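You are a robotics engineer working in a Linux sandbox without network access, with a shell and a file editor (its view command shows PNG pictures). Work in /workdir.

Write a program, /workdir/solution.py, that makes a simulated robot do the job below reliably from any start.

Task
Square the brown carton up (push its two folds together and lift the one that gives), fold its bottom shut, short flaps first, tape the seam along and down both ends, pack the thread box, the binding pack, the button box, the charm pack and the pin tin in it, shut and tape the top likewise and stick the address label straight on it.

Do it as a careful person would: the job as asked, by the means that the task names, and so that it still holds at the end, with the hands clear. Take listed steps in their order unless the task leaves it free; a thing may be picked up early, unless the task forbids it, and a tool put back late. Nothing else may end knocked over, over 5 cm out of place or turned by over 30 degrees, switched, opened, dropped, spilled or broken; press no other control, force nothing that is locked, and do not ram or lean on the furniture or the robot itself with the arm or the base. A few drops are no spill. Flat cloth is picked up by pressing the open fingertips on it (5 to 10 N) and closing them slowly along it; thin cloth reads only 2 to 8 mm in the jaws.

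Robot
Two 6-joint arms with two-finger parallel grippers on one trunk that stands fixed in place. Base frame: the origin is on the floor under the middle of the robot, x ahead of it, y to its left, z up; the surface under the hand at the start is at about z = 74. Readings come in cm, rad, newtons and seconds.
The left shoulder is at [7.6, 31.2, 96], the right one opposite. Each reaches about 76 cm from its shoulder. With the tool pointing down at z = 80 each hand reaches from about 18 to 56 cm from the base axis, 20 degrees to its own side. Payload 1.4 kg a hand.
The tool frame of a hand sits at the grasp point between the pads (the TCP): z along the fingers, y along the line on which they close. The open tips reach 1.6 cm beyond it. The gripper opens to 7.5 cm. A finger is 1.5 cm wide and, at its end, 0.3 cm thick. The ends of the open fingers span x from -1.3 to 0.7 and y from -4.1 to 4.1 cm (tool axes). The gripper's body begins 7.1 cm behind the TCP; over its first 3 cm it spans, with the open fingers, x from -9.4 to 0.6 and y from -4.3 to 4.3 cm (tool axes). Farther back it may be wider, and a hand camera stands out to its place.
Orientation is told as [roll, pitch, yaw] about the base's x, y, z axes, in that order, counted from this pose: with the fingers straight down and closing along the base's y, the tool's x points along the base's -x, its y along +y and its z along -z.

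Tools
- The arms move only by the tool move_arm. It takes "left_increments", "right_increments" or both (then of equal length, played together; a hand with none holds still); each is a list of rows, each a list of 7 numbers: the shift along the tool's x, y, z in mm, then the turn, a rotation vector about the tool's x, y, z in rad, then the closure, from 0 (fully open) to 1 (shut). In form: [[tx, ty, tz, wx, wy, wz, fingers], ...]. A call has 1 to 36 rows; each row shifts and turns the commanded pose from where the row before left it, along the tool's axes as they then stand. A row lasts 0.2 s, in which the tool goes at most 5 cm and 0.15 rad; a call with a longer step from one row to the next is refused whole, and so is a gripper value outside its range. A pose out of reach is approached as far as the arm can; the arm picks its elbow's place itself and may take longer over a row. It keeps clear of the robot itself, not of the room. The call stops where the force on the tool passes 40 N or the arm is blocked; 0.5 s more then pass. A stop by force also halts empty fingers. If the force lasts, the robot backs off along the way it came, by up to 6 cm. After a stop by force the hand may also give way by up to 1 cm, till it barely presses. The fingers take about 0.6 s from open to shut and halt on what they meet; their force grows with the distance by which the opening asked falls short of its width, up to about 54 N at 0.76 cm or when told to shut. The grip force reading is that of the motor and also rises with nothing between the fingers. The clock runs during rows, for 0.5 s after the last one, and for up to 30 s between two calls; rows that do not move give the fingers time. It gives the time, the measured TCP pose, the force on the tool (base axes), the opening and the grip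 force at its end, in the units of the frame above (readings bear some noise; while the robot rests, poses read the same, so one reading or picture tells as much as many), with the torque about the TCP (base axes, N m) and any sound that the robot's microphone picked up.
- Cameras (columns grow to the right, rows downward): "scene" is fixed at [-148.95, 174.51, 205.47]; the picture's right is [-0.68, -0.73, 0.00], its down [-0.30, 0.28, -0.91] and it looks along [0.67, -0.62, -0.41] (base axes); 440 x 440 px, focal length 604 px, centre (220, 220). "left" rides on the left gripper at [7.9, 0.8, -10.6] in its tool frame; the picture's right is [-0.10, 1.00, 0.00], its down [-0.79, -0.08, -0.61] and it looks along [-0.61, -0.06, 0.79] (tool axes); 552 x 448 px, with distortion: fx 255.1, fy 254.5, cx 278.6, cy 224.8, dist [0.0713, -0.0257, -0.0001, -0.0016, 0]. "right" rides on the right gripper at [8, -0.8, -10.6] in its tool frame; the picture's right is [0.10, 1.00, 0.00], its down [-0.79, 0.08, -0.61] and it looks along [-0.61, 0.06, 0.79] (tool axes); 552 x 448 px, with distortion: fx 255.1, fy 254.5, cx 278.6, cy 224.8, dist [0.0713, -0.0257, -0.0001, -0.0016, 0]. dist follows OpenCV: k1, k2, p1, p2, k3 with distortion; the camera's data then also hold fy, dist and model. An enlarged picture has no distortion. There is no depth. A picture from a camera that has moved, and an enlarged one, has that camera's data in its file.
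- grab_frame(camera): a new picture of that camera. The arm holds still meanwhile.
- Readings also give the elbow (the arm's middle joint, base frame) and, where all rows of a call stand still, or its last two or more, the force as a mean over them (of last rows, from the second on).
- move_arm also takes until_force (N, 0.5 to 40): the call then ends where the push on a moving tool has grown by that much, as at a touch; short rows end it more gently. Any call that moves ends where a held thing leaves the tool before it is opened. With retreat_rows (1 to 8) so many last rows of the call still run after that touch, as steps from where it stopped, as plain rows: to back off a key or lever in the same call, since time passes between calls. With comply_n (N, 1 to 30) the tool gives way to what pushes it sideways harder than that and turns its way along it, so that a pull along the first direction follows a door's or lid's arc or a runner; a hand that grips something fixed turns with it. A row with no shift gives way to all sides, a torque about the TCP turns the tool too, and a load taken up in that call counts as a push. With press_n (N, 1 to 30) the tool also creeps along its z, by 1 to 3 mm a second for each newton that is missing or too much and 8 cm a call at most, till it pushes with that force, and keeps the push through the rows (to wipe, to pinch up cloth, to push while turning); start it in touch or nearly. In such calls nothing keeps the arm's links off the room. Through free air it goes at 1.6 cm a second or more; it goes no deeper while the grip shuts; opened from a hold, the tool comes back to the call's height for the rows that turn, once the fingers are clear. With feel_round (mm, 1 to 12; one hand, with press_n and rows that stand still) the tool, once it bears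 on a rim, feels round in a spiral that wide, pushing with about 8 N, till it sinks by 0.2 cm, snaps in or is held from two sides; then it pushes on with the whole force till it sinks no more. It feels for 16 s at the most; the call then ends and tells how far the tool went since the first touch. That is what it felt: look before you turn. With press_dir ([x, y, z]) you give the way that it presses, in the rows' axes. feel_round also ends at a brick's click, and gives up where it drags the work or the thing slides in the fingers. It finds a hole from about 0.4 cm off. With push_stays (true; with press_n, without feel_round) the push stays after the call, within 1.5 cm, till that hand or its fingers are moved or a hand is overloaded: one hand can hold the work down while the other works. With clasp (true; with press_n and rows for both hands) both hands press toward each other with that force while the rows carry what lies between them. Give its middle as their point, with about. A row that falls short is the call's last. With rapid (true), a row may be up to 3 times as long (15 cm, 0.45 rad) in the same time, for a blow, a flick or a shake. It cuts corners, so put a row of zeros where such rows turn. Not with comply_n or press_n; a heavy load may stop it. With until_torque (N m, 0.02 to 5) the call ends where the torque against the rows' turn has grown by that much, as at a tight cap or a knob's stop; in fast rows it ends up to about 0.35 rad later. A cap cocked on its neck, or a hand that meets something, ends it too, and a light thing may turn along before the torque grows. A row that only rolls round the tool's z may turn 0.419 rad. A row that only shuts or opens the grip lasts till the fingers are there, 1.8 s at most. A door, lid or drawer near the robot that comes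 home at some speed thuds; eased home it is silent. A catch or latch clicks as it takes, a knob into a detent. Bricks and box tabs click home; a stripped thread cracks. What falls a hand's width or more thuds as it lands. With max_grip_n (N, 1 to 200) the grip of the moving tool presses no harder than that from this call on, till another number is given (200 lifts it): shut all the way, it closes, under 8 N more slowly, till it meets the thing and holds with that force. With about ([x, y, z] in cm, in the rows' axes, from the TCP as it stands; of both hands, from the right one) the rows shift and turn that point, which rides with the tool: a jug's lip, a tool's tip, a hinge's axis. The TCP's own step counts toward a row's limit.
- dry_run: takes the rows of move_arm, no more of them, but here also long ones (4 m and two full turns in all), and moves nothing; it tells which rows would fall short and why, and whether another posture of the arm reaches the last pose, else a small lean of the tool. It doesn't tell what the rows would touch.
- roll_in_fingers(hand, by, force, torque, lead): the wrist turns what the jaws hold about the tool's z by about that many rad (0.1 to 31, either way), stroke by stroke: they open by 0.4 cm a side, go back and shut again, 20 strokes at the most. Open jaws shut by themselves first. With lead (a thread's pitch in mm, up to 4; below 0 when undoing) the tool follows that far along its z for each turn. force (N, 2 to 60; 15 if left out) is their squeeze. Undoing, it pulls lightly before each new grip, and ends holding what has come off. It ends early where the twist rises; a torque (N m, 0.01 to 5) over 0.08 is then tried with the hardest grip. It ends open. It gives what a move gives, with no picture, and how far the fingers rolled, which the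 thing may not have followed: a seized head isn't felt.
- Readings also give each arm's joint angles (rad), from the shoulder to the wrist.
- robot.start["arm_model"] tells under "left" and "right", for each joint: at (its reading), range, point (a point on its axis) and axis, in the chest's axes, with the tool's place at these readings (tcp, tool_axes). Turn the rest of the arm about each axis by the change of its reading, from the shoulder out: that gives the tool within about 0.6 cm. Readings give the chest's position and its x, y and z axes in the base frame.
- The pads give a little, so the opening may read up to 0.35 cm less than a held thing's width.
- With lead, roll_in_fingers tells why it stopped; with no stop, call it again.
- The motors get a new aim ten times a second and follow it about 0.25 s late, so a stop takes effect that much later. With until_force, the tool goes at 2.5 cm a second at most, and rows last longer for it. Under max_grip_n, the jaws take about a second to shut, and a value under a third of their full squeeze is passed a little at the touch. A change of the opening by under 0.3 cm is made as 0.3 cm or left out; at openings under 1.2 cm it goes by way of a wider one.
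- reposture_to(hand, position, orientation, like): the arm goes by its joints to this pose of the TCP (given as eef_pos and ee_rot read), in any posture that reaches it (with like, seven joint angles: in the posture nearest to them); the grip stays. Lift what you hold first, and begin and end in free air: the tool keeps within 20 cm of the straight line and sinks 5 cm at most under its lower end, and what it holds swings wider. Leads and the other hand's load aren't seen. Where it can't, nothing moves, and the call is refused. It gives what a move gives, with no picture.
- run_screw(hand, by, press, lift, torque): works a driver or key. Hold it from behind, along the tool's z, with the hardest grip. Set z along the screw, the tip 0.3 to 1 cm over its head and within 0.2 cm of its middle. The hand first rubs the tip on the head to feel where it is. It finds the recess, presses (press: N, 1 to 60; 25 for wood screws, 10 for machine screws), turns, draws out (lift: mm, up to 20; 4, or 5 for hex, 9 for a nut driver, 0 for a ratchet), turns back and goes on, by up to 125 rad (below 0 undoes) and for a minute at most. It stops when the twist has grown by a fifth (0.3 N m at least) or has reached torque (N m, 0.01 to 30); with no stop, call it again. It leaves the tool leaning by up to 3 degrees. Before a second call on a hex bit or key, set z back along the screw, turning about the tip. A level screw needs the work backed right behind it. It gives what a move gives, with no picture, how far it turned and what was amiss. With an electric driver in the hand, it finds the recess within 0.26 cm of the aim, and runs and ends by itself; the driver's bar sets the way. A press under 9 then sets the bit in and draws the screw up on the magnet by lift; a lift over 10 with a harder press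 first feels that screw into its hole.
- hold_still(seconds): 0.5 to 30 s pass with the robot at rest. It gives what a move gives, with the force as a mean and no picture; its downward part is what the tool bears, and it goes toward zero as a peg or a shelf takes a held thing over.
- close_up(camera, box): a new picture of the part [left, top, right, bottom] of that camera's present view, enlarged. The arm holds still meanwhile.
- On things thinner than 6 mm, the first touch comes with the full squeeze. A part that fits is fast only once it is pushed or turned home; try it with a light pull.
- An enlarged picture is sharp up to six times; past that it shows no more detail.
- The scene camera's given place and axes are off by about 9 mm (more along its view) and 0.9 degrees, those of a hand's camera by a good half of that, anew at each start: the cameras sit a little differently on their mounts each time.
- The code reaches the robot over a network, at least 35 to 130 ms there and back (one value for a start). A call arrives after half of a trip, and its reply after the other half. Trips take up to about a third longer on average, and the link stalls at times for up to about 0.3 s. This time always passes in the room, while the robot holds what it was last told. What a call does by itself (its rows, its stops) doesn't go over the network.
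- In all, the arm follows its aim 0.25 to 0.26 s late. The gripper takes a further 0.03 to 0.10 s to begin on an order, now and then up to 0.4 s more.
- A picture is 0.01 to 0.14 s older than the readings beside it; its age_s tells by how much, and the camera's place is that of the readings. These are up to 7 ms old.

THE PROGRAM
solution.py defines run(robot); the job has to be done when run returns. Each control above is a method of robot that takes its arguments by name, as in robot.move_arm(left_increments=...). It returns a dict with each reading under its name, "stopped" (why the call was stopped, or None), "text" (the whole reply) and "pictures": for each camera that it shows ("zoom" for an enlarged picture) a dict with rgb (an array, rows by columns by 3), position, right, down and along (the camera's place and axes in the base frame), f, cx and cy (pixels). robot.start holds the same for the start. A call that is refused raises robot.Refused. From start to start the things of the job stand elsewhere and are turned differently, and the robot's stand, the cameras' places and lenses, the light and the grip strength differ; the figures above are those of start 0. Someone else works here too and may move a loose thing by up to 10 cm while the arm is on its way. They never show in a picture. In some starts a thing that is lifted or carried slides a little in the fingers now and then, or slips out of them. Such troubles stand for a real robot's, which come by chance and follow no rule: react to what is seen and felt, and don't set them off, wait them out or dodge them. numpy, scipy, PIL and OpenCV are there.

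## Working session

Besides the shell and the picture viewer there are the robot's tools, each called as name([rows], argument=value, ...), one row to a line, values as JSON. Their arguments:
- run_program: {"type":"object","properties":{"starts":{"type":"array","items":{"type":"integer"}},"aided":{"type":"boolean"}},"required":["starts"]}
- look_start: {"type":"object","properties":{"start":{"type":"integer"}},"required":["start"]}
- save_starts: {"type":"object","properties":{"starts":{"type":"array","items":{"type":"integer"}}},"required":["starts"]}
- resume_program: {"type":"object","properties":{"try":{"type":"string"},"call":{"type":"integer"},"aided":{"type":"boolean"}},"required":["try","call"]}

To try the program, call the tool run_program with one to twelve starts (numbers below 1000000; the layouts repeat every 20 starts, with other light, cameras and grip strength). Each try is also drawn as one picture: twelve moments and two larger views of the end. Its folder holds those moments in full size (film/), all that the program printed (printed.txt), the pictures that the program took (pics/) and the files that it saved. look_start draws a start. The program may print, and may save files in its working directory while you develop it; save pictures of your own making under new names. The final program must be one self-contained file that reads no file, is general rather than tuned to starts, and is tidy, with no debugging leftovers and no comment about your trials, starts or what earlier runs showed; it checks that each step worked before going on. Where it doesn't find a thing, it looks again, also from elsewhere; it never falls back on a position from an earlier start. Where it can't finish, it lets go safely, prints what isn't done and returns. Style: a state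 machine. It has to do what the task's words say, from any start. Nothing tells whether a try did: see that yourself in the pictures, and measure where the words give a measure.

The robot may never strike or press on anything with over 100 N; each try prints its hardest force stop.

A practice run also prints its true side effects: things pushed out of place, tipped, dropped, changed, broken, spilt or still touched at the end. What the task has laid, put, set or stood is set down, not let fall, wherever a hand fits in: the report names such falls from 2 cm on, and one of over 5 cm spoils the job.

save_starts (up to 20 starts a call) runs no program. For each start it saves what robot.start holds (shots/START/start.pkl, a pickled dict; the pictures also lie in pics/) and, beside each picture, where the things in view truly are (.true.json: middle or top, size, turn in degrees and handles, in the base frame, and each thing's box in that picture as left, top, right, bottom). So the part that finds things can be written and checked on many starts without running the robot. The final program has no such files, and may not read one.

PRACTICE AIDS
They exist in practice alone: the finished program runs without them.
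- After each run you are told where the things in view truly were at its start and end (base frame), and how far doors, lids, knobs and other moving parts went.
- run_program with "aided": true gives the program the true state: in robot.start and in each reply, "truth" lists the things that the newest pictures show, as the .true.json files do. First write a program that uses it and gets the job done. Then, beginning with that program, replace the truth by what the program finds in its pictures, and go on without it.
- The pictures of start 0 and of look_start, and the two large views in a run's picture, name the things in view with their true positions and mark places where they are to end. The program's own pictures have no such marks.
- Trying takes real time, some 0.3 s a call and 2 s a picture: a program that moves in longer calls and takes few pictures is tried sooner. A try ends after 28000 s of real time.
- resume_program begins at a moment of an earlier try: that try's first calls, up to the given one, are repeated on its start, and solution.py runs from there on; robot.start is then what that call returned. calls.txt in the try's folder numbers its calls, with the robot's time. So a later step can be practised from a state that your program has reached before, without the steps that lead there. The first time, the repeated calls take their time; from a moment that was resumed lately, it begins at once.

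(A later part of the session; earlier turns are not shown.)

```bash
cd /workdir && wc -l src/*.py exp/*.py tools/* && cat src/10_base.py src/20_arm.py
```

```text
   112 src/10_base.py
   161 src/20_arm.py
    68 src/25_space.py
   278 src/30_view.py
   195 src/40_rig.py
    55 src/50_carton.py
   195 src/55_sight.py
   271 src/60_fold.py
   145 src/62_gun.py
    98 src/64_pack.py
    69 src/66_label.py
   212 src/90_job.py
   282 exp/common.py
    31 exp/core0.py
   106 exp/dev.py
    12 exp/e1.py
     9 exp/e10.py
    16 exp/e11.py
     4 exp/e12.py
    12 exp/e13.py
    14 exp/e14.py
    11 exp/e15.py
     6 exp/e16.py
    11 exp/e17.py
    16 exp/e18.py
    10 exp/e19.py
    22 exp/e2.py
     3 exp/e20.py
    15 exp/e21.py
    16 exp/e22.py
     5 exp/e23.py
     4 exp/e24.py
    10 exp/e25.py
    10 exp/e26.py
     4 exp/e27.py
     5 exp/e28.py
    23 exp/e29.py
    30 exp/e3.py
     7 exp/e30.py
     9 exp/e31.py
    16 exp/e32.py
    10 exp/e4.py
    17 exp/e5.py
    21 exp/e6.py
    17 exp/e7.py
    31 exp/e8.py
    12 exp/e9.py
    35 exp/fitcal.py
    41 exp/fitcal2.py
    61 exp/grid0.py
    27 exp/kin0.py
     8 exp/p1.py
    23 exp/s1.py
    15 exp/s10.py
     5 exp/s11.py
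    20 exp/s12.py
    21 exp/s13.py
    25 exp/s14.py
    13 exp/s15.py
    21 exp/s16.py
    24 exp/s17.py
    12 exp/s18.py
    30 exp/s19.py
    15 exp/s2.py
    26 exp/s20.py
    18 exp/s21.py
    25 exp/s22.py
    21 exp/s23.py
    22 exp/s24.py
    18 exp/s25.py
    13 exp/s26.py
    18 exp/s27.py
    15 exp/s28.py
     9 exp/s3.py
    21 exp/s4.py
    16 exp/s5.py
    18 exp/s9.py
    47 exp/truth.py
     2 tools/b.sh
    11 tools/build.py
    46 tools/clear.py
    58 tools/dry.py
    10 tools/kv.py
     5 tools/last.sh
     4 tools/leg.py
    62 tools/lib.py
    22 tools/mont.py
    14 tools/ortho.py
  3603 total
"""Squares up a flat carton, tapes its bottom, packs it, tapes its top and labels it.

Lengths are in cm, forces in N, angles in degrees where a name says so and else in rad.
Poses are 4 x 4 matrices in the base frame.
"""
from collections import Counter, namedtuple
from dataclasses import dataclass
from functools import cached_property, lru_cache
from itertools import product

import cv2
import numpy as np
from scipy import ndimage
from scipy.optimize import least_squares
from scipy.spatial.distance import cdist
from scipy.spatial.transform import Rotation

TABLE = 74.0                       # height of the mat
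SQUARE = 2.54                      # side of a square of the mat's grid
X, Y, Z = np.eye(3)
DOWN = np.diag([-1.0, 1.0, -1.0])  # tool axes with the fingers straight down
JAW = 7.5                          # widest opening
TIP = 1.6                          # how far the fingertips reach beyond the TCP
FINGERTIP = np.array([-0.3, 0.0, TIP])


class Trouble(Exception):
    """A step did not come out as it should."""


# ---------------------------------------------------------------- geometry

def unit(v):
    v = np.asarray(v, float)
    return v / np.linalg.norm(v, axis=-1, keepdims=True)


def turn(vector):
    """Rotation matrix of a rotation vector."""
    return cv2.Rodrigues(np.asarray(vector, float))[0]


def turn_vector(matrix):
    return Rotation.from_matrix(matrix).as_rotvec()


def about(axis, degrees):
    return turn(np.asarray(axis, float) * np.radians(degrees))


def pose(position=(0, 0, 0), axes=np.eye(3)):
    matrix = np.eye(4)
    matrix[:3, :3] = axes
    matrix[:3, 3] = position
    return matrix


def inverse(matrix):
    return pose(-matrix[:3, :3].T @ matrix[:3, 3], matrix[:3, :3].T)


def apply(matrix, points):
    return np.asarray(points, float) @ matrix[:3, :3].T + matrix[:3, 3]


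def shifted(matrix, offset):
    return pose(matrix[:3, 3] + offset, matrix[:3, :3])


def mix(a, b, share):
    return np.asarray(a, float) * (1 - share) + np.asarray(b, float) * share


def between(a, b, share, point=(0, 0, 0)):
    """The pose that lies a share of the way from a to b, if one of its points goes straight."""
    rotation = a[:3, :3] @ turn(share * turn_vector(a[:3, :3].T @ b[:3, :3]))
    return tool_at(mix(apply(a, point), apply(b, point), share), rotation, point)


def gap(a, b):
    """Distance and angle between two poses."""
    return (np.linalg.norm(a[:3, 3] - b[:3, 3]),
            np.linalg.norm(turn_vector(a[:3, :3].T @ b[:3, :3])))


def flat_pose(x, y, z, yaw):
    return pose((x, y, z), about(Z, yaw))


def heading(matrix):
    """Direction of a pose's x axis in degrees."""
    return np.degrees(np.arctan2(matrix[1, 0], matrix[0, 0]))


def wrap(value, period=360.0):
    return (value + period / 2) % period - period / 2


def hand_axes(yaw=0.0, pitch=0.0, roll=0.0):
    """Fingers down, leant to the left by roll and forward by pitch, then turned by yaw."""
    return about(Z, yaw) @ about(Y, -pitch) @ about(X, roll) @ DOWN


def tool_at(point, axes, tool_point=(0, 0, 0)):
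    """The tool pose that brings a point of the tool to a point of the room."""
    return pose(np.asarray(point, float) - axes @ np.asarray(tool_point, float), axes)


def nearest_rotation(matrix):
    u, _, vt = np.linalg.svd(matrix)
    return u @ vt


# ---------------------------------------------------------------- one arm

JOINTS = [0, 1, 3, 4, 5, 6]                                 # the readings that are real joints
STIFFNESS = np.array([80.0, 80.0, 80.0, 10.0, 10.0, 10.0])  # of the motors, N m / rad
FLEX = np.radians([0.0, 0.05, 0.1, 0.35, 0.5, 0.0])         # bending that no reading shows, per N m
GRIP_FLEX = np.radians([0.0, 0.0, 0.0, 0.0, 0.0, 1.5])      # and that of the fingers under a load
LINK_MASS = np.array([0.3, 1.3, 0.9, 0.4, 0.4, 0.65])
UPPER_ARM, FOREARM, FOREARM_KINK, WRIST = 26.4, 25.22, 0.2402, 7.39
LEAST_BEND = 0.25                                           # keeps the elbow short of straight
WRIST_TO_TCP = np.array([4.4, 0.0, 16.66])
SEAT_LEAN = np.radians([0.0, -1.0, 0.0])                    # of an arm's seat on the stand


class Arm:
    """Kinematics of one arm, with the errors of its joint readings, its camera's mount and its seat.

    read and command are in the robot's own coordinates; all other poses are true ones.
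    """

    def __init__(self, name, start):
        model = start["arm_model"][name]
        chest = np.array(start["chest position"], float)
        self.name = name
        self.side = 1 if name == "left" else -1
        self.home_angles = np.array(model["at"])[JOINTS]
        self.limits = np.array(model["range"])[JOINTS]
        self.limits[2, 0] = FOREARM_KINK + LEAST_BEND
        self.points = np.array(model["point"])[JOINTS] + chest
        self.axes = unit(np.array(model["axis"])[JOINTS])
        self.home = pose(np.array(model["tcp"]) + chest, nearest_rotation(np.array(model["tool_axes"]).T))
        self.base = np.array([*self.points[0, :2], self.points[1, 2]])
        self.adjust(np.zeros(18))
        self.mat_colour = None
        self.hold(None)
        self.push, self.point = np.zeros(3), FINGERTIP
        self.take(start)
        self.command = self.read
        self.goal = self.now()
        self.closure = float(np.clip(1 - self.opening / JAW, 0, 1))

    def adjust(self, errors):
        self.errors, self.offsets, self.mount = errors, errors[:6], errors[6:12]
        self.seat = tool_at(self.base + errors[15:], turn(SEAT_LEAN + errors[12:15]), self.base)

    def hold(self, name, cargo=np.zeros((0, 4)), load=None):
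        """Notes what the hand carries: spheres that cover it, and its weight and centre, in the tool's frame."""
        self.holding, self.cargo, self.load = name, cargo, load
        self.flex = FLEX + (GRIP_FLEX if load else 0)

    def take(self, reply):
        name = self.name
        self.angles = np.array(reply[name + "_joint angles"])[JOINTS]
        axes = Rotation.from_euler("xyz", reply[name + "_ee_rot"]).as_matrix() @ DOWN
        self.read = pose(reply[name + "_eef_pos"], axes)
        self.opening = reply[name + "_opening"]
        self.force = np.array(reply.get(name + "_mean force", reply[name + "_wrist_force"]))

    def chain(self, angles):
        """Tool pose, and a point and the direction of each joint's axis."""
        moved = self.seat
        points, axes = [], []
        for point, axis, change in zip(self.points, self.axes, angles - self.home_angles):
            points.append(apply(moved, point))
            axes.append(moved[:3, :3] @ axis)
            rotation = turn(axis * change)
            moved = moved @ pose(point - rotation @ point, rotation)
        return moved @ self.home, np.array(points), np.array(axes)

    def solve(self, tool):
        """Joint angles for a tool pose, and their least distance from a limit (below 0: out of reach)."""
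        tool = inverse(self.seat) @ tool
        wrist = apply(tool, -WRIST_TO_TCP) - self.base
        azimuth = np.arctan2(wrist[1], wrist[0])
        axes = turn(-azimuth * Z) @ tool[:3, :3]
        lean = np.arcsin(np.clip(axes[1, 2], -1, 1))
        dip = wrap(np.arctan2(axes[0, 2], axes[2, 2]) - 2.4, 2 * np.pi) + 2.4
        out = np.hypot(wrist[0], wrist[1]) - 2.0 - WRIST * np.sin(dip)
        up = wrist[2] - WRIST * np.cos(dip)
        cosine = (out ** 2 + up ** 2 - UPPER_ARM ** 2 - FOREARM ** 2) / (2 * UPPER_ARM * FOREARM)
        bend = np.arccos(np.clip(cosine, -1, np.cos(LEAST_BEND)))
        shoulder = np.arctan2(out, up) - np.arctan2(FOREARM * np.sin(bend), UPPER_ARM + FOREARM * np.cos(bend))
        elbow = bend + FOREARM_KINK
        rest = (turn((dip - np.pi) * Y) @ turn(lean * X) @ DOWN).T @ axes
        angles = np.array([-self.side * azimuth, shoulder, elbow, dip - shoulder - elbow,
                           np.pi / 2 + self.side * lean, -self.side * np.arctan2(rest[1, 0], rest[0, 0])])
        angles[2] -= max(cosine - np.cos(LEAST_BEND), 0) / np.sin(LEAST_BEND)
        read = angles - self.offsets
        return angles, min(np.min(read - self.limits[:, 0]), np.min(self.limits[:, 1] - read))

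    def within(self, angles, margin):
        """The nearest true joint angles whose readings keep a margin from their limits."""
        return np.clip(angles - self.offsets, *(self.limits + (margin, -margin)).T) + self.offsets

    @staticmethod
    def torques(points, axes, at, force):
        return np.einsum("ij,ij->i", axes, np.cross(at - points, force)) / 100

    def load_torques(self, tool, points, axes):
        if self.load is None:
            return np.zeros(6)
        weight, centre = self.load
        return self.torques(points, axes, apply(tool, centre), -weight * Z)

    def sag(self, tool, points, axes):
        """How far each joint bends under the arm's own weight and its load."""
        centres = [points[0], points[1:3].mean(0), points[2:4].mean(0), points[4], points[5],
                   apply(tool, (-4, 0, -8))]
        total = self.load_torques(tool, points, axes)
        for link, (mass, centre) in enumerate(zip(LINK_MASS, centres)):
            total[:link + 1] += self.torques(points, axes, centre, -9.81 * mass * Z)[:link + 1]
        return self.flex * total

    def changed(self, tool, angles, change):
        """The tool pose after a small change of the joint angles."""
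        return self.chain(angles + change)[0] @ inverse(self.chain(angles)[0]) @ tool

    def now(self):
        """Where the tool truly is."""
        tool, points, axes = self.chain(self.angles)
        pushing = self.torques(points, axes, apply(tool, self.point), self.push)
        bent = self.sag(tool, points, axes) - self.flex * pushing / 2
        return self.changed(self.seat @ self.read, self.angles, self.offsets + bent)

    def effort(self, shift):
        """The further push that would shift the working point so."""
        tool, points, axes = self.chain(self.angles)
        levers = np.cross(axes, apply(tool, self.point) - points)
        give = levers.T @ (levers * (1 / STIFFNESS + self.flex)[:, None]) / 100
        return np.linalg.solve(give, shift)

    def miss(self):
        return apply(self.goal, self.point) - apply(self.now(), self.point)

    def eased(self, tool, point, margin=0.06):
        """A pose turned about one of its points as little as keeps the joints a margin from their limits."""
        at = apply(tool, point)
        for _ in range(8):
            angles = self.solve(tool)[0]
            excess = self.within(angles, margin) - angles
            bound = np.abs(excess) > 2e-3
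            if not bound.any():
                break
            tried = [self.solve(tool_at(at, turn(0.005 * axis) @ tool[:3, :3], point))[0] for axis in (X, Y, Z)]
            step = np.linalg.lstsq((tried - angles).T[bound] / 0.005, excess[bound], rcond=0.02)[0]
            tool = tool_at(at, turn(step / max(1, np.linalg.norm(step) / 0.1)) @ tool[:3, :3], point)
        return tool

    def aim(self, tool, force, point):
        """The command under which the tool rests at a pose while one of its points pushes with a force."""
        tool = self.eased(tool, point)
        angles, room = self.solve(tool)
        if room < 0:
            raise Trouble("the %s hand cannot reach %s" % (self.name, tool[:3, 3].round(1)))
        reached, points, axes = self.chain(angles)
        pushing = self.torques(points, axes, apply(reached, point), force)
        change = (pushing - self.load_torques(reached, points, axes)) / STIFFNESS
        change += self.flex * pushing - self.sag(reached, points, axes)
        change = self.within(angles + change, 0.015) - self.offsets - angles
        return inverse(self.seat) @ self.changed(tool, angles, change)
```

```bash
cd /workdir && cat src/25_space.py src/30_view.py
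```

```text
# ---------------------------------------------------------------- room to move

def beads(start, end, radius, count):
    """A row of spheres (x, y, z, radius)."""
    return np.c_[np.linspace(start, end, count), np.full(count, radius)]


def carried(matrix, spheres):
    return np.c_[apply(matrix, spheres[:, :3]), spheres[:, 3]]


Block = namedtuple("Block", "frame half sides")


def block(frame, size, centre=(0, 0, 0), sides=4):
    """A box or, with many sides, a drum."""
    return Block(frame @ pose(centre), np.asarray(size, float) / 2, sides)


@lru_cache(maxsize=None)
def hand_spheres(side, opening):
    rows = [beads((-4.4, 0, -12), (-4.4, 0, -17), 3.1, 3), beads((-1, 0, -13), (6, 0.6 * side, -11), 0.6, 3),
            [(8.9, 0.8 * side, -11.6, 2.1)]]
    rows += [beads((-7.8, y, -8.0), (-1.0, y, -8.0), 1.6, 3) for y in (-2.7, 0, 2.7)]
    rows += [beads((x, y, -6.8), (x, y, -8.6), 0.4, 2) for x in (-9, 0.2) for y in (-3.9, 3.9)]
    for up, front, thickness in ((0.3, -1.2, 0.3), (1.6, -2, 0.55), (3.4, -3.5, 1), (5.2, -5.4, 1.6), (7, -9.4, 2.5)):
        for sign in (-1, 1):
            y = sign * (opening / 2 + thickness - 0.3)
            rows.append(beads((0.3, y, TIP - up), (front + 0.3, y, TIP - up), 0.3, 2 + int(-front / 2.5)))
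    return np.vstack(rows)


def body(arm, tool, opening):
    """Spheres that cover an arm and what it carries, or None where it cannot take the pose."""
    angles, room = arm.solve(tool)
    if room < 0.02:
        return None
    outward, across, up = (arm.seat[:3, :3] @ turn(-arm.side * angles[0] * Z)).T
    upper, fore, ahead = (outward * np.sin(dip) + up * np.cos(dip) for dip in np.cumsum(angles[1:4]))
    back = np.cross(ahead, across)
    base = apply(arm.seat, arm.base)
    elbow = base + 2 * outward + UPPER_ARM * upper
    knuckle = apply(tool, -WRIST_TO_TCP)
    wrist = knuckle - WRIST * ahead
    hand = np.vstack([hand_spheres(arm.side, round(opening, 1)), arm.cargo])
    return np.vstack([carried(tool, hand), beads(knuckle + 4 * back, knuckle + 6.5 * back, 3.2, 2),
                      beads(wrist, wrist + 4 * back + 3 * ahead, 3.4, 2), beads(wrist - 23 * fore, wrist, 3.8, 7),
                      beads(elbow - 1.5 * across, elbow + 1.5 * across, 4.4, 2),
                      beads(elbow, (elbow + base) / 2, 4.0, 4)])


def distance_to_blocks(spheres, blocks):
    frames, halves = np.array([b.frame for b in blocks]), np.array([b.half for b in blocks])
    beyond = np.abs((spheres[None, :, :3] - frames[:, None, :3, 3]) @ frames[:, :3, :3]) - halves[:, None]
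    outside = np.linalg.norm(np.maximum(beyond, 0), axis=2) + np.minimum(beyond.max(2), 0)
    return (outside - spheres[:, 3]).min()


def distance_between(a, b):
    return (cdist(a[:, :3], b[:, :3]) - a[:, 3:] - b[:, 3]).min()


FURNITURE = [block(np.eye(4), (80, 200, 20), (63, 0, TABLE - 10)),              # table
             block(np.eye(4), (34, 80, 20), (0, 0, 76)),                        # stand that bears the arms
             block(np.eye(4), (10, 10, 80), (0, 0, 130)),                       # mast
             block(pose((66, 0, TABLE), about(Y, 20)), (20, 44, 34), (10, 0, 17))]  # instruction board

# ---------------------------------------------------------------- pictures

# The materials' hues as logarithms of red to green and blue to green, in white light.
MAT_TONE = np.array([-0.29, 0.0, -0.15])
PALETTE = (("mat", -0.29, -0.15), ("mat", -0.14, -0.2), ("card", 0.22, -0.28), ("wood", 0.12, -0.16),
           ("tape", 0.42, -0.62), ("red", 0.7, -0.02), ("red", 1.1, 0.05), ("pink", 0.42, 0.22),
           ("yellow", 0.08, -0.5), ("yellow", 0.18, -0.95), ("green", -0.45, -0.48), ("blue", -0.35, 0.45),
           ("grey", 0.0, 0.0))


class View:
    """A picture with the camera that took it."""

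    def __init__(self, picture):
        self.rgb = np.ascontiguousarray(picture["rgb"])
        axes = nearest_rotation(np.array([picture["right"], picture["down"], picture["along"]], float).T)
        self.told = pose(picture["position"], axes)
        self.camera = self.told
        self.focal = np.array([picture["f"], picture.get("fy", picture["f"])], float)
        self.centre = np.array([picture["cx"], picture["cy"]], float) - 0.5
        self.distortion = np.array(picture.get("dist", np.zeros(5)), float)
        self.size = np.array(self.rgb.shape[1::-1])

    @property
    def eye(self):
        return self.camera[:3, 3]

    def in_tool(self, error):
        """The camera's pose in its tool's frame, given the turn and shift by which its mount is off."""
        return pose(self.mounted[:3, 3] + error[3:], turn(error[:3]) @ self.mounted[:3, :3])

    def own_rays(self, pixels):
        """Directions of pixels in the camera's axes."""
        points = ((np.asarray(pixels, float) - self.centre) / self.focal).reshape(-1, 1, 2)
        plain = cv2.undistortPointsIter(points, np.eye(3), self.distortion, None, None, (3, 20, 1e-6))[:, 0]
        return np.c_[plain, np.ones(len(plain))]

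    def on_level(self, pixels, height):
        """Where pixels meet a level plane."""
        rays = self.own_rays(pixels) @ self.camera[:3, :3].T
        return self.eye + rays * ((height - self.eye[2]) / np.minimum(rays[:, 2:], -1e-3))

    def project(self, points):
        local = (np.asarray(points, float) - self.eye) @ self.camera[:3, :3]
        depth = np.maximum(local[..., 2], 1e-3)
        x, y = local[..., 0] / depth, local[..., 1] / depth
        k1, k2, p1, p2, _ = self.distortion
        r2 = np.minimum(x * x + y * y, 2.5)
        radial = 1 + k1 * r2 + k2 * r2 * r2
        bent = np.stack([x * radial + 2 * p1 * x * y + p2 * (r2 + 2 * x * x),
                         y * radial + p1 * (r2 + 2 * y * y) + 2 * p2 * x * y], -1)
        return np.clip(bent * self.focal + self.centre, -1e4, 1e4)

    def sample(self, image, pixels):
        pixels = np.asarray(pixels, np.float32)
        rows = pixels.reshape(-1, pixels.shape[-2], 2)
        values = cv2.remap(image, rows[..., 0], rows[..., 1], cv2.INTER_LINEAR)
        return values.reshape(pixels.shape[:-1] + image.shape[2:])

    @cached_property
    def tones(self):
        """Hue, and brightness compared with the mat's, free of the camera's colour cast."""
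        logs = np.log((cv2.GaussianBlur(self.rgb.astype(np.float32), (0, 0), 0.8) + 12) / (self.arm.mat_colour + 12))
        red, green, blue = cv2.split(logs + MAT_TONE)
        return np.dstack([red - green, blue - green, logs.mean(2)]).astype(np.float32)

    def share(self, colours):
        """How far each pixel has one of the colours, which come with their weights."""
        squares = np.array([(self.tones[..., 0] - u) ** 2 + (self.tones[..., 1] - v) ** 2 for _, u, v in PALETTE])
        likeness = np.exp((squares.min(0) - squares) / 0.012)
        likeness /= likeness.sum(0)
        total = np.tensordot([colours.get(name, 0.0) for name, _, _ in PALETTE], likeness, 1)
        light = np.clip((self.tones[..., 2] + 0.15) / 0.4, 0, 1)
        return (total + colours.get("white", 0.0) * light * likeness[-1]).astype(np.float32)

    @cached_property
    def clear(self):
        """Mask of what the camera's own hand does not hide."""
        mask = np.ones(self.rgb.shape[:2], np.float32)
        inner = self.opening / 2
        finger = np.array([(0.7, inner, TIP), (0.7, inner + 0.4, TIP), (-1.3, inner, TIP), (0.6, inner + 2.4, -4.4),
                           (0.6, inner + 2.4, -6.5), (-9, inner, -5.8), (0.6, inner, -6.5)])
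        palm = np.array(list(product((0.6, -9.4), (-4.6, 4.6), (-6.7, -10))))
        for corners in (finger, finger * (1, -1, 1), palm):
            pixels = self.project(apply(self.camera @ inverse(self.in_tool(self.arm.mount)), corners))
            cv2.fillConvexPoly(mask, cv2.convexHull(pixels.astype(np.int32)), 0)
        return cv2.erode(mask, np.ones((7, 7), np.uint8), borderValue=0)

    def mat(self):
        """Mask of the green mat."""
        r, g, b = cv2.split(cv2.GaussianBlur(self.rgb.astype(np.float32), (0, 0), 1.5) + 4)
        green = ((g > 1.12 * r) & (b > 0.62 * g) & (b < 1.1 * g) & (g > 25)).astype(np.uint8)
        return cv2.morphologyEx(green, cv2.MORPH_CLOSE, np.ones((5, 5), np.uint8))

    def grid_ridges(self):
        """Rays to points on the mat's lines, and the normals of the planes through those lines."""
        grey = np.log(self.rgb[..., 0].astype(float) + self.rgb[..., 1] + 10)
        gx, gy, xx, xy, yy = (ndimage.gaussian_filter(grey, 1.3, order=order)
                              for order in ((0, 1), (1, 0), (0, 2), (1, 1), (2, 0)))
        root = np.hypot((xx - yy) / 2, xy)
        across, lengthwise = root - (xx + yy) / 2, root + (xx + yy) / 2
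        angle = 0.5 * np.arctan2(2 * xy, xx - yy)
        step = (gy * np.cos(angle) - gx * np.sin(angle)) / np.maximum(across, 1e-9)
        inside = cv2.erode(self.mat(), np.ones((7, 7), np.uint8), borderValue=0) > 0
        keep = inside & (across > 0.007) & (np.abs(step) < 0.55) & (np.abs(lengthwise) < 0.35 * across)
        if keep.sum() < 300:
            return None
        rows, columns = np.nonzero(keep)
        along = np.c_[np.cos(angle[keep]), np.sin(angle[keep])]
        pixels = np.c_[columns, rows] + step[keep, None] * along[:, ::-1] * (-1, 1)
        rays = self.own_rays(pixels)
        return rays, unit(np.cross(rays, self.own_rays(pixels + along)))


def fit_grid(ridges, guess, focal, yaw=None, span=2.5):
    """The camera's axes and place in the frame of the mat's grid (x and y up to whole squares)."""
    rays, normals = ridges
    steep = unit(rays @ guess[:3, :3].T)[:, 2] < -0.35
    rays, normals = rays[steep], normals[steep]
    if len(rays) < 300:
        return None
    if yaw is None:
        seen = normals @ guess[:3, :3].T
        yaw = np.angle(np.exp(4j * np.arctan2(seen[:, 0], -seen[:, 1])).sum()) / 4
    axes = turn(-yaw * Z) @ guess[:3, :3]
    for scale in (0.15, 0.1, 0.06, 0.05, 0.04, 0.04):
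        seen = normals @ axes.T
        family = (np.abs(seen[:, 1]) >= np.abs(seen[:, 0])).astype(int)
        lines = np.eye(3)[1 - family]
        error = (seen * lines).sum(1)
        slope = np.cross(seen, lines)
        weighted = slope / (1 + (error[:, None] / scale) ** 2) ** 2
        axes = turn(-np.linalg.solve(weighted.T @ slope + 0.5 * np.eye(3), weighted.T @ error)) @ axes
    rays, family = rays[np.abs(error) < 0.12], family[np.abs(error) < 0.12]
    across = np.eye(3)[family]
    seen = rays @ axes.T
    reach = (seen * across).sum(1) / -seen[:, 2]
    heights = guess[2, 3] - TABLE + np.arange(-span, span, 0.05)
    waves = np.exp(2j * np.pi / SQUARE * np.outer(heights, reach)) / (1 + unit(seen)[:, 2] ** -4)
    waves = waves @ across[:, :2]
    best = np.abs(waves).sum(1).argmax()
    place = np.r_[-np.angle(waves[best]) / (2 * np.pi) * SQUARE, heights[best]]
    for scale in (3, 2, 1.5, 1, 1, 0.7, 0.5, 0.5, 0.5):
        seen = rays @ axes.T
        reach = (seen * across).sum(1) / -seen[:, 2]
        gradient = place[2] * (across + np.outer(reach, Z)) / -seen[:, 2:]
        pixel = np.linalg.norm((gradient @ axes)[:, :2], axis=1) / focal + 1e-9
        error = wrap(place[family] + place[2] * reach, SQUARE) / pixel
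        slope = np.c_[across[:, :2], reach, np.cross(seen, gradient)] / pixel[:, None]
        clear = SQUARE / pixel > 7
        weighted = slope * (clear / (1 + (error / scale) ** 2) ** 2)[:, None]
        normal = weighted.T @ slope + 1e-3 * np.eye(6)
        step = -np.linalg.solve(normal, weighted.T @ error)
        place, axes = place + step[:3], turn(step[3:]) @ axes
    good = clear & (np.abs(error) < 0.7)
    spread = np.sqrt(np.diag(np.linalg.inv(normal)))
    if min(np.bincount(family[good], minlength=2)) < 120 or good.sum() < 0.68 * clear.sum():
        return None
    if spread[:3].max() > 0.05:
        return None
    return pose(place, axes), yaw


class Calibration:
    """Finds the arms' errors, and the mat's pose, from sightings of its grid."""

    SPREAD = np.r_[np.radians([0.4, 0.4, 0.5, 2.0, 2.5, 3.5]),          # joints
                   np.radians([0.45, 0.45, 0.45]), 0.45, 0.3, 0.5,      # camera mount
                   np.radians([0.15, 0.3, 0.01]), 1.0, 0.25, 0.25]      # seat
    NOISE = np.array([0.004, 0.004, 0.0025, 0.07, 0.07, 0.07])

    def __init__(self, arms):
        self.arms = arms
        self.sightings = []
        self.mat = None                # yaw and the two phases of the grid
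        self.settled = False

    @staticmethod
    def camera(view):
        arm = view.arm
        return arm.chain(view.angles + arm.offsets + view.sag)[0] @ view.unread @ view.in_tool(arm.mount)

    def place(self, arm, view):
        """Gives a hand's picture its best camera pose."""
        chain = arm.chain(arm.angles)
        view.arm, view.angles, view.sag, view.opening = arm, arm.angles, arm.sag(*chain), arm.opening
        view.unread = inverse(chain[0]) @ arm.seat @ arm.read
        view.mounted = inverse(arm.read) @ view.told
        view.grid = None
        guess = self.camera(view)
        ridges = view.grid_ridges()
        tilts = [(0, 0)] if self.settled else [(0, 0), (3, 0), (-3, 0), (0, 3), (0, -3)]
        for tilt in tilts if ridges else []:
            tilted = pose(guess[:3, 3], turn(np.radians([*tilt, 0])) @ guess[:3, :3])
            yaw = self.mat[0] if self.mat is not None else None
            found = fit_grid(ridges, tilted, view.focal[0], yaw, 0.6 if self.settled else 2.5)
            if found:
                view.grid = found[0]
                if self.mat is None:
                    self.mat = np.array([found[1], 0.0, 0.0])
                break
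        self.refresh(view)

    def miss(self, view):
        """Turn and shift by which a sighting of the grid differs from the camera's reckoned pose."""
        frame, camera = turn(self.mat[0] * Z), self.camera(view)
        shift = view.grid[:3, 3] - (camera[:3, 3] - (40, 0, TABLE)) @ frame
        shift[:2] = wrap(shift[:2] - self.mat[1:], SQUARE)
        return np.r_[turn_vector(frame @ view.grid[:3, :3] @ camera[:3, :3].T), frame @ shift]

    def refresh(self, view):
        view.camera = self.camera(view)
        if self.settled and view.grid is not None:
            miss = self.miss(view)
            if np.abs(miss / self.NOISE).max() < 8:
                view.camera = pose(view.eye + miss[3:], turn(miss[:3]) @ view.camera[:3, :3])

    def fit(self, used=np.ones(6)):
        """Fits the errors to the sightings; returns which of these agree with the result."""
        spread = np.tile(self.SPREAD, 2)

        def residuals(values):
            self.mat = values[:3].copy()
            for arm, errors in zip(self.arms, values[3:].reshape(2, -1)):
                arm.adjust(errors.copy())
            return np.r_[values[3:] / spread, np.ravel([self.miss(view) / self.NOISE * used for view in self.sightings])]

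        best = least_squares(residuals, np.r_[self.mat, self.arms[0].errors, self.arms[1].errors], loss="soft_l1",
                             f_scale=2.5, x_scale=np.r_[0.01, 0.3, 0.3, spread], ftol=1e-3, max_nfev=12).x
        return np.abs(residuals(best)[len(spread):]).reshape(-1, 6).max(1) < 4

    def reseat(self, arm, shift):
        arm.adjust(arm.errors + np.r_[np.zeros(15), shift, 0])

    def lock_on(self, arm):
        """Shifts an arm's camera mount and seat so that all its sightings fall on the grid's squares."""
        views = [view for view in self.sightings if view.arm is arm]
        shifts = np.array([self.miss(view)[3:5] for view in views])
        tools = np.array([(self.camera(view) @ inverse(view.mounted))[:2, :2] for view in views])
        changes = np.array(list(product(np.arange(-1.2, 1.3, 0.2), repeat=2)))
        waves = np.exp(2j * np.pi / SQUARE * (shifts - np.einsum("vij,cj->cvi", tools, changes))).sum(1)
        best = (np.abs(waves).sum(1) - 0.3 * (changes ** 2).sum(1)).argmax()
        arm.adjust(arm.errors + np.r_[np.zeros(9), changes[best], np.zeros(7)])
        self.reseat(arm, np.angle(waves[best]) * SQUARE / (2 * np.pi))

    def squares_apart(self, views):
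        """By how many squares the left arm's map of the bare mat lies off the right arm's."""
        step, maps = SQUARE / 4, []
        points = np.stack(np.meshgrid(np.arange(18, 66, step), np.arange(-50, 30, step), TABLE + 0.5, indexing="ij"), -1)
        for arm in self.arms:
            votes = Sight([view for view in views if view.arm is arm], {"mat": 1.0}).votes(points[:, :, 0])
            maps.append(np.array(np.gradient(ndimage.gaussian_filter(votes.sum(0) / (np.abs(votes).sum(0) + 0.1), 1))))
        return np.array(max(product((0, -1, 1), repeat=2),
                            key=lambda apart: (maps[0] * np.roll(maps[1], 4 * np.array(apart), (1, 2))).sum()))

    def settle(self, views):
        """Works the errors out from scratch; tells whether enough sightings of each arm agree."""
        self.sightings = [view for view in views if view.grid is not None]
        if min(sum(view.arm is arm for view in self.sightings) for arm in self.arms) < 5:
            return False
        self.mat[0] -= np.median([self.miss(view)[2] for view in self.sightings])
        self.fit(np.array([1, 1, 1, 0, 0, 1]))
        for arm in self.arms:
            arm.mat_colour = np.median(np.vstack([view.rgb[view.mat() > 0] for view in views if view.arm is arm]), 0)
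            self.lock_on(arm)
        for view in views:
            self.refresh(view)
        self.reseat(self.arms[0], -SQUARE * self.squares_apart(views))
        common = (self.arms[0].errors[15:17] + self.arms[1].errors[15:17]) / 2
        self.mat[1:] += common
        for arm in self.arms:
            self.reseat(arm, -common)
        agreeing = [view.arm for view, agrees in zip(self.sightings, self.fit()) if agrees]
        self.settled = min(agreeing.count(arm) for arm in self.arms) >= 5 and len(agreeing) > 0.7 * len(self.sightings)
        for view in views:
            self.refresh(view)
        return self.settled
```

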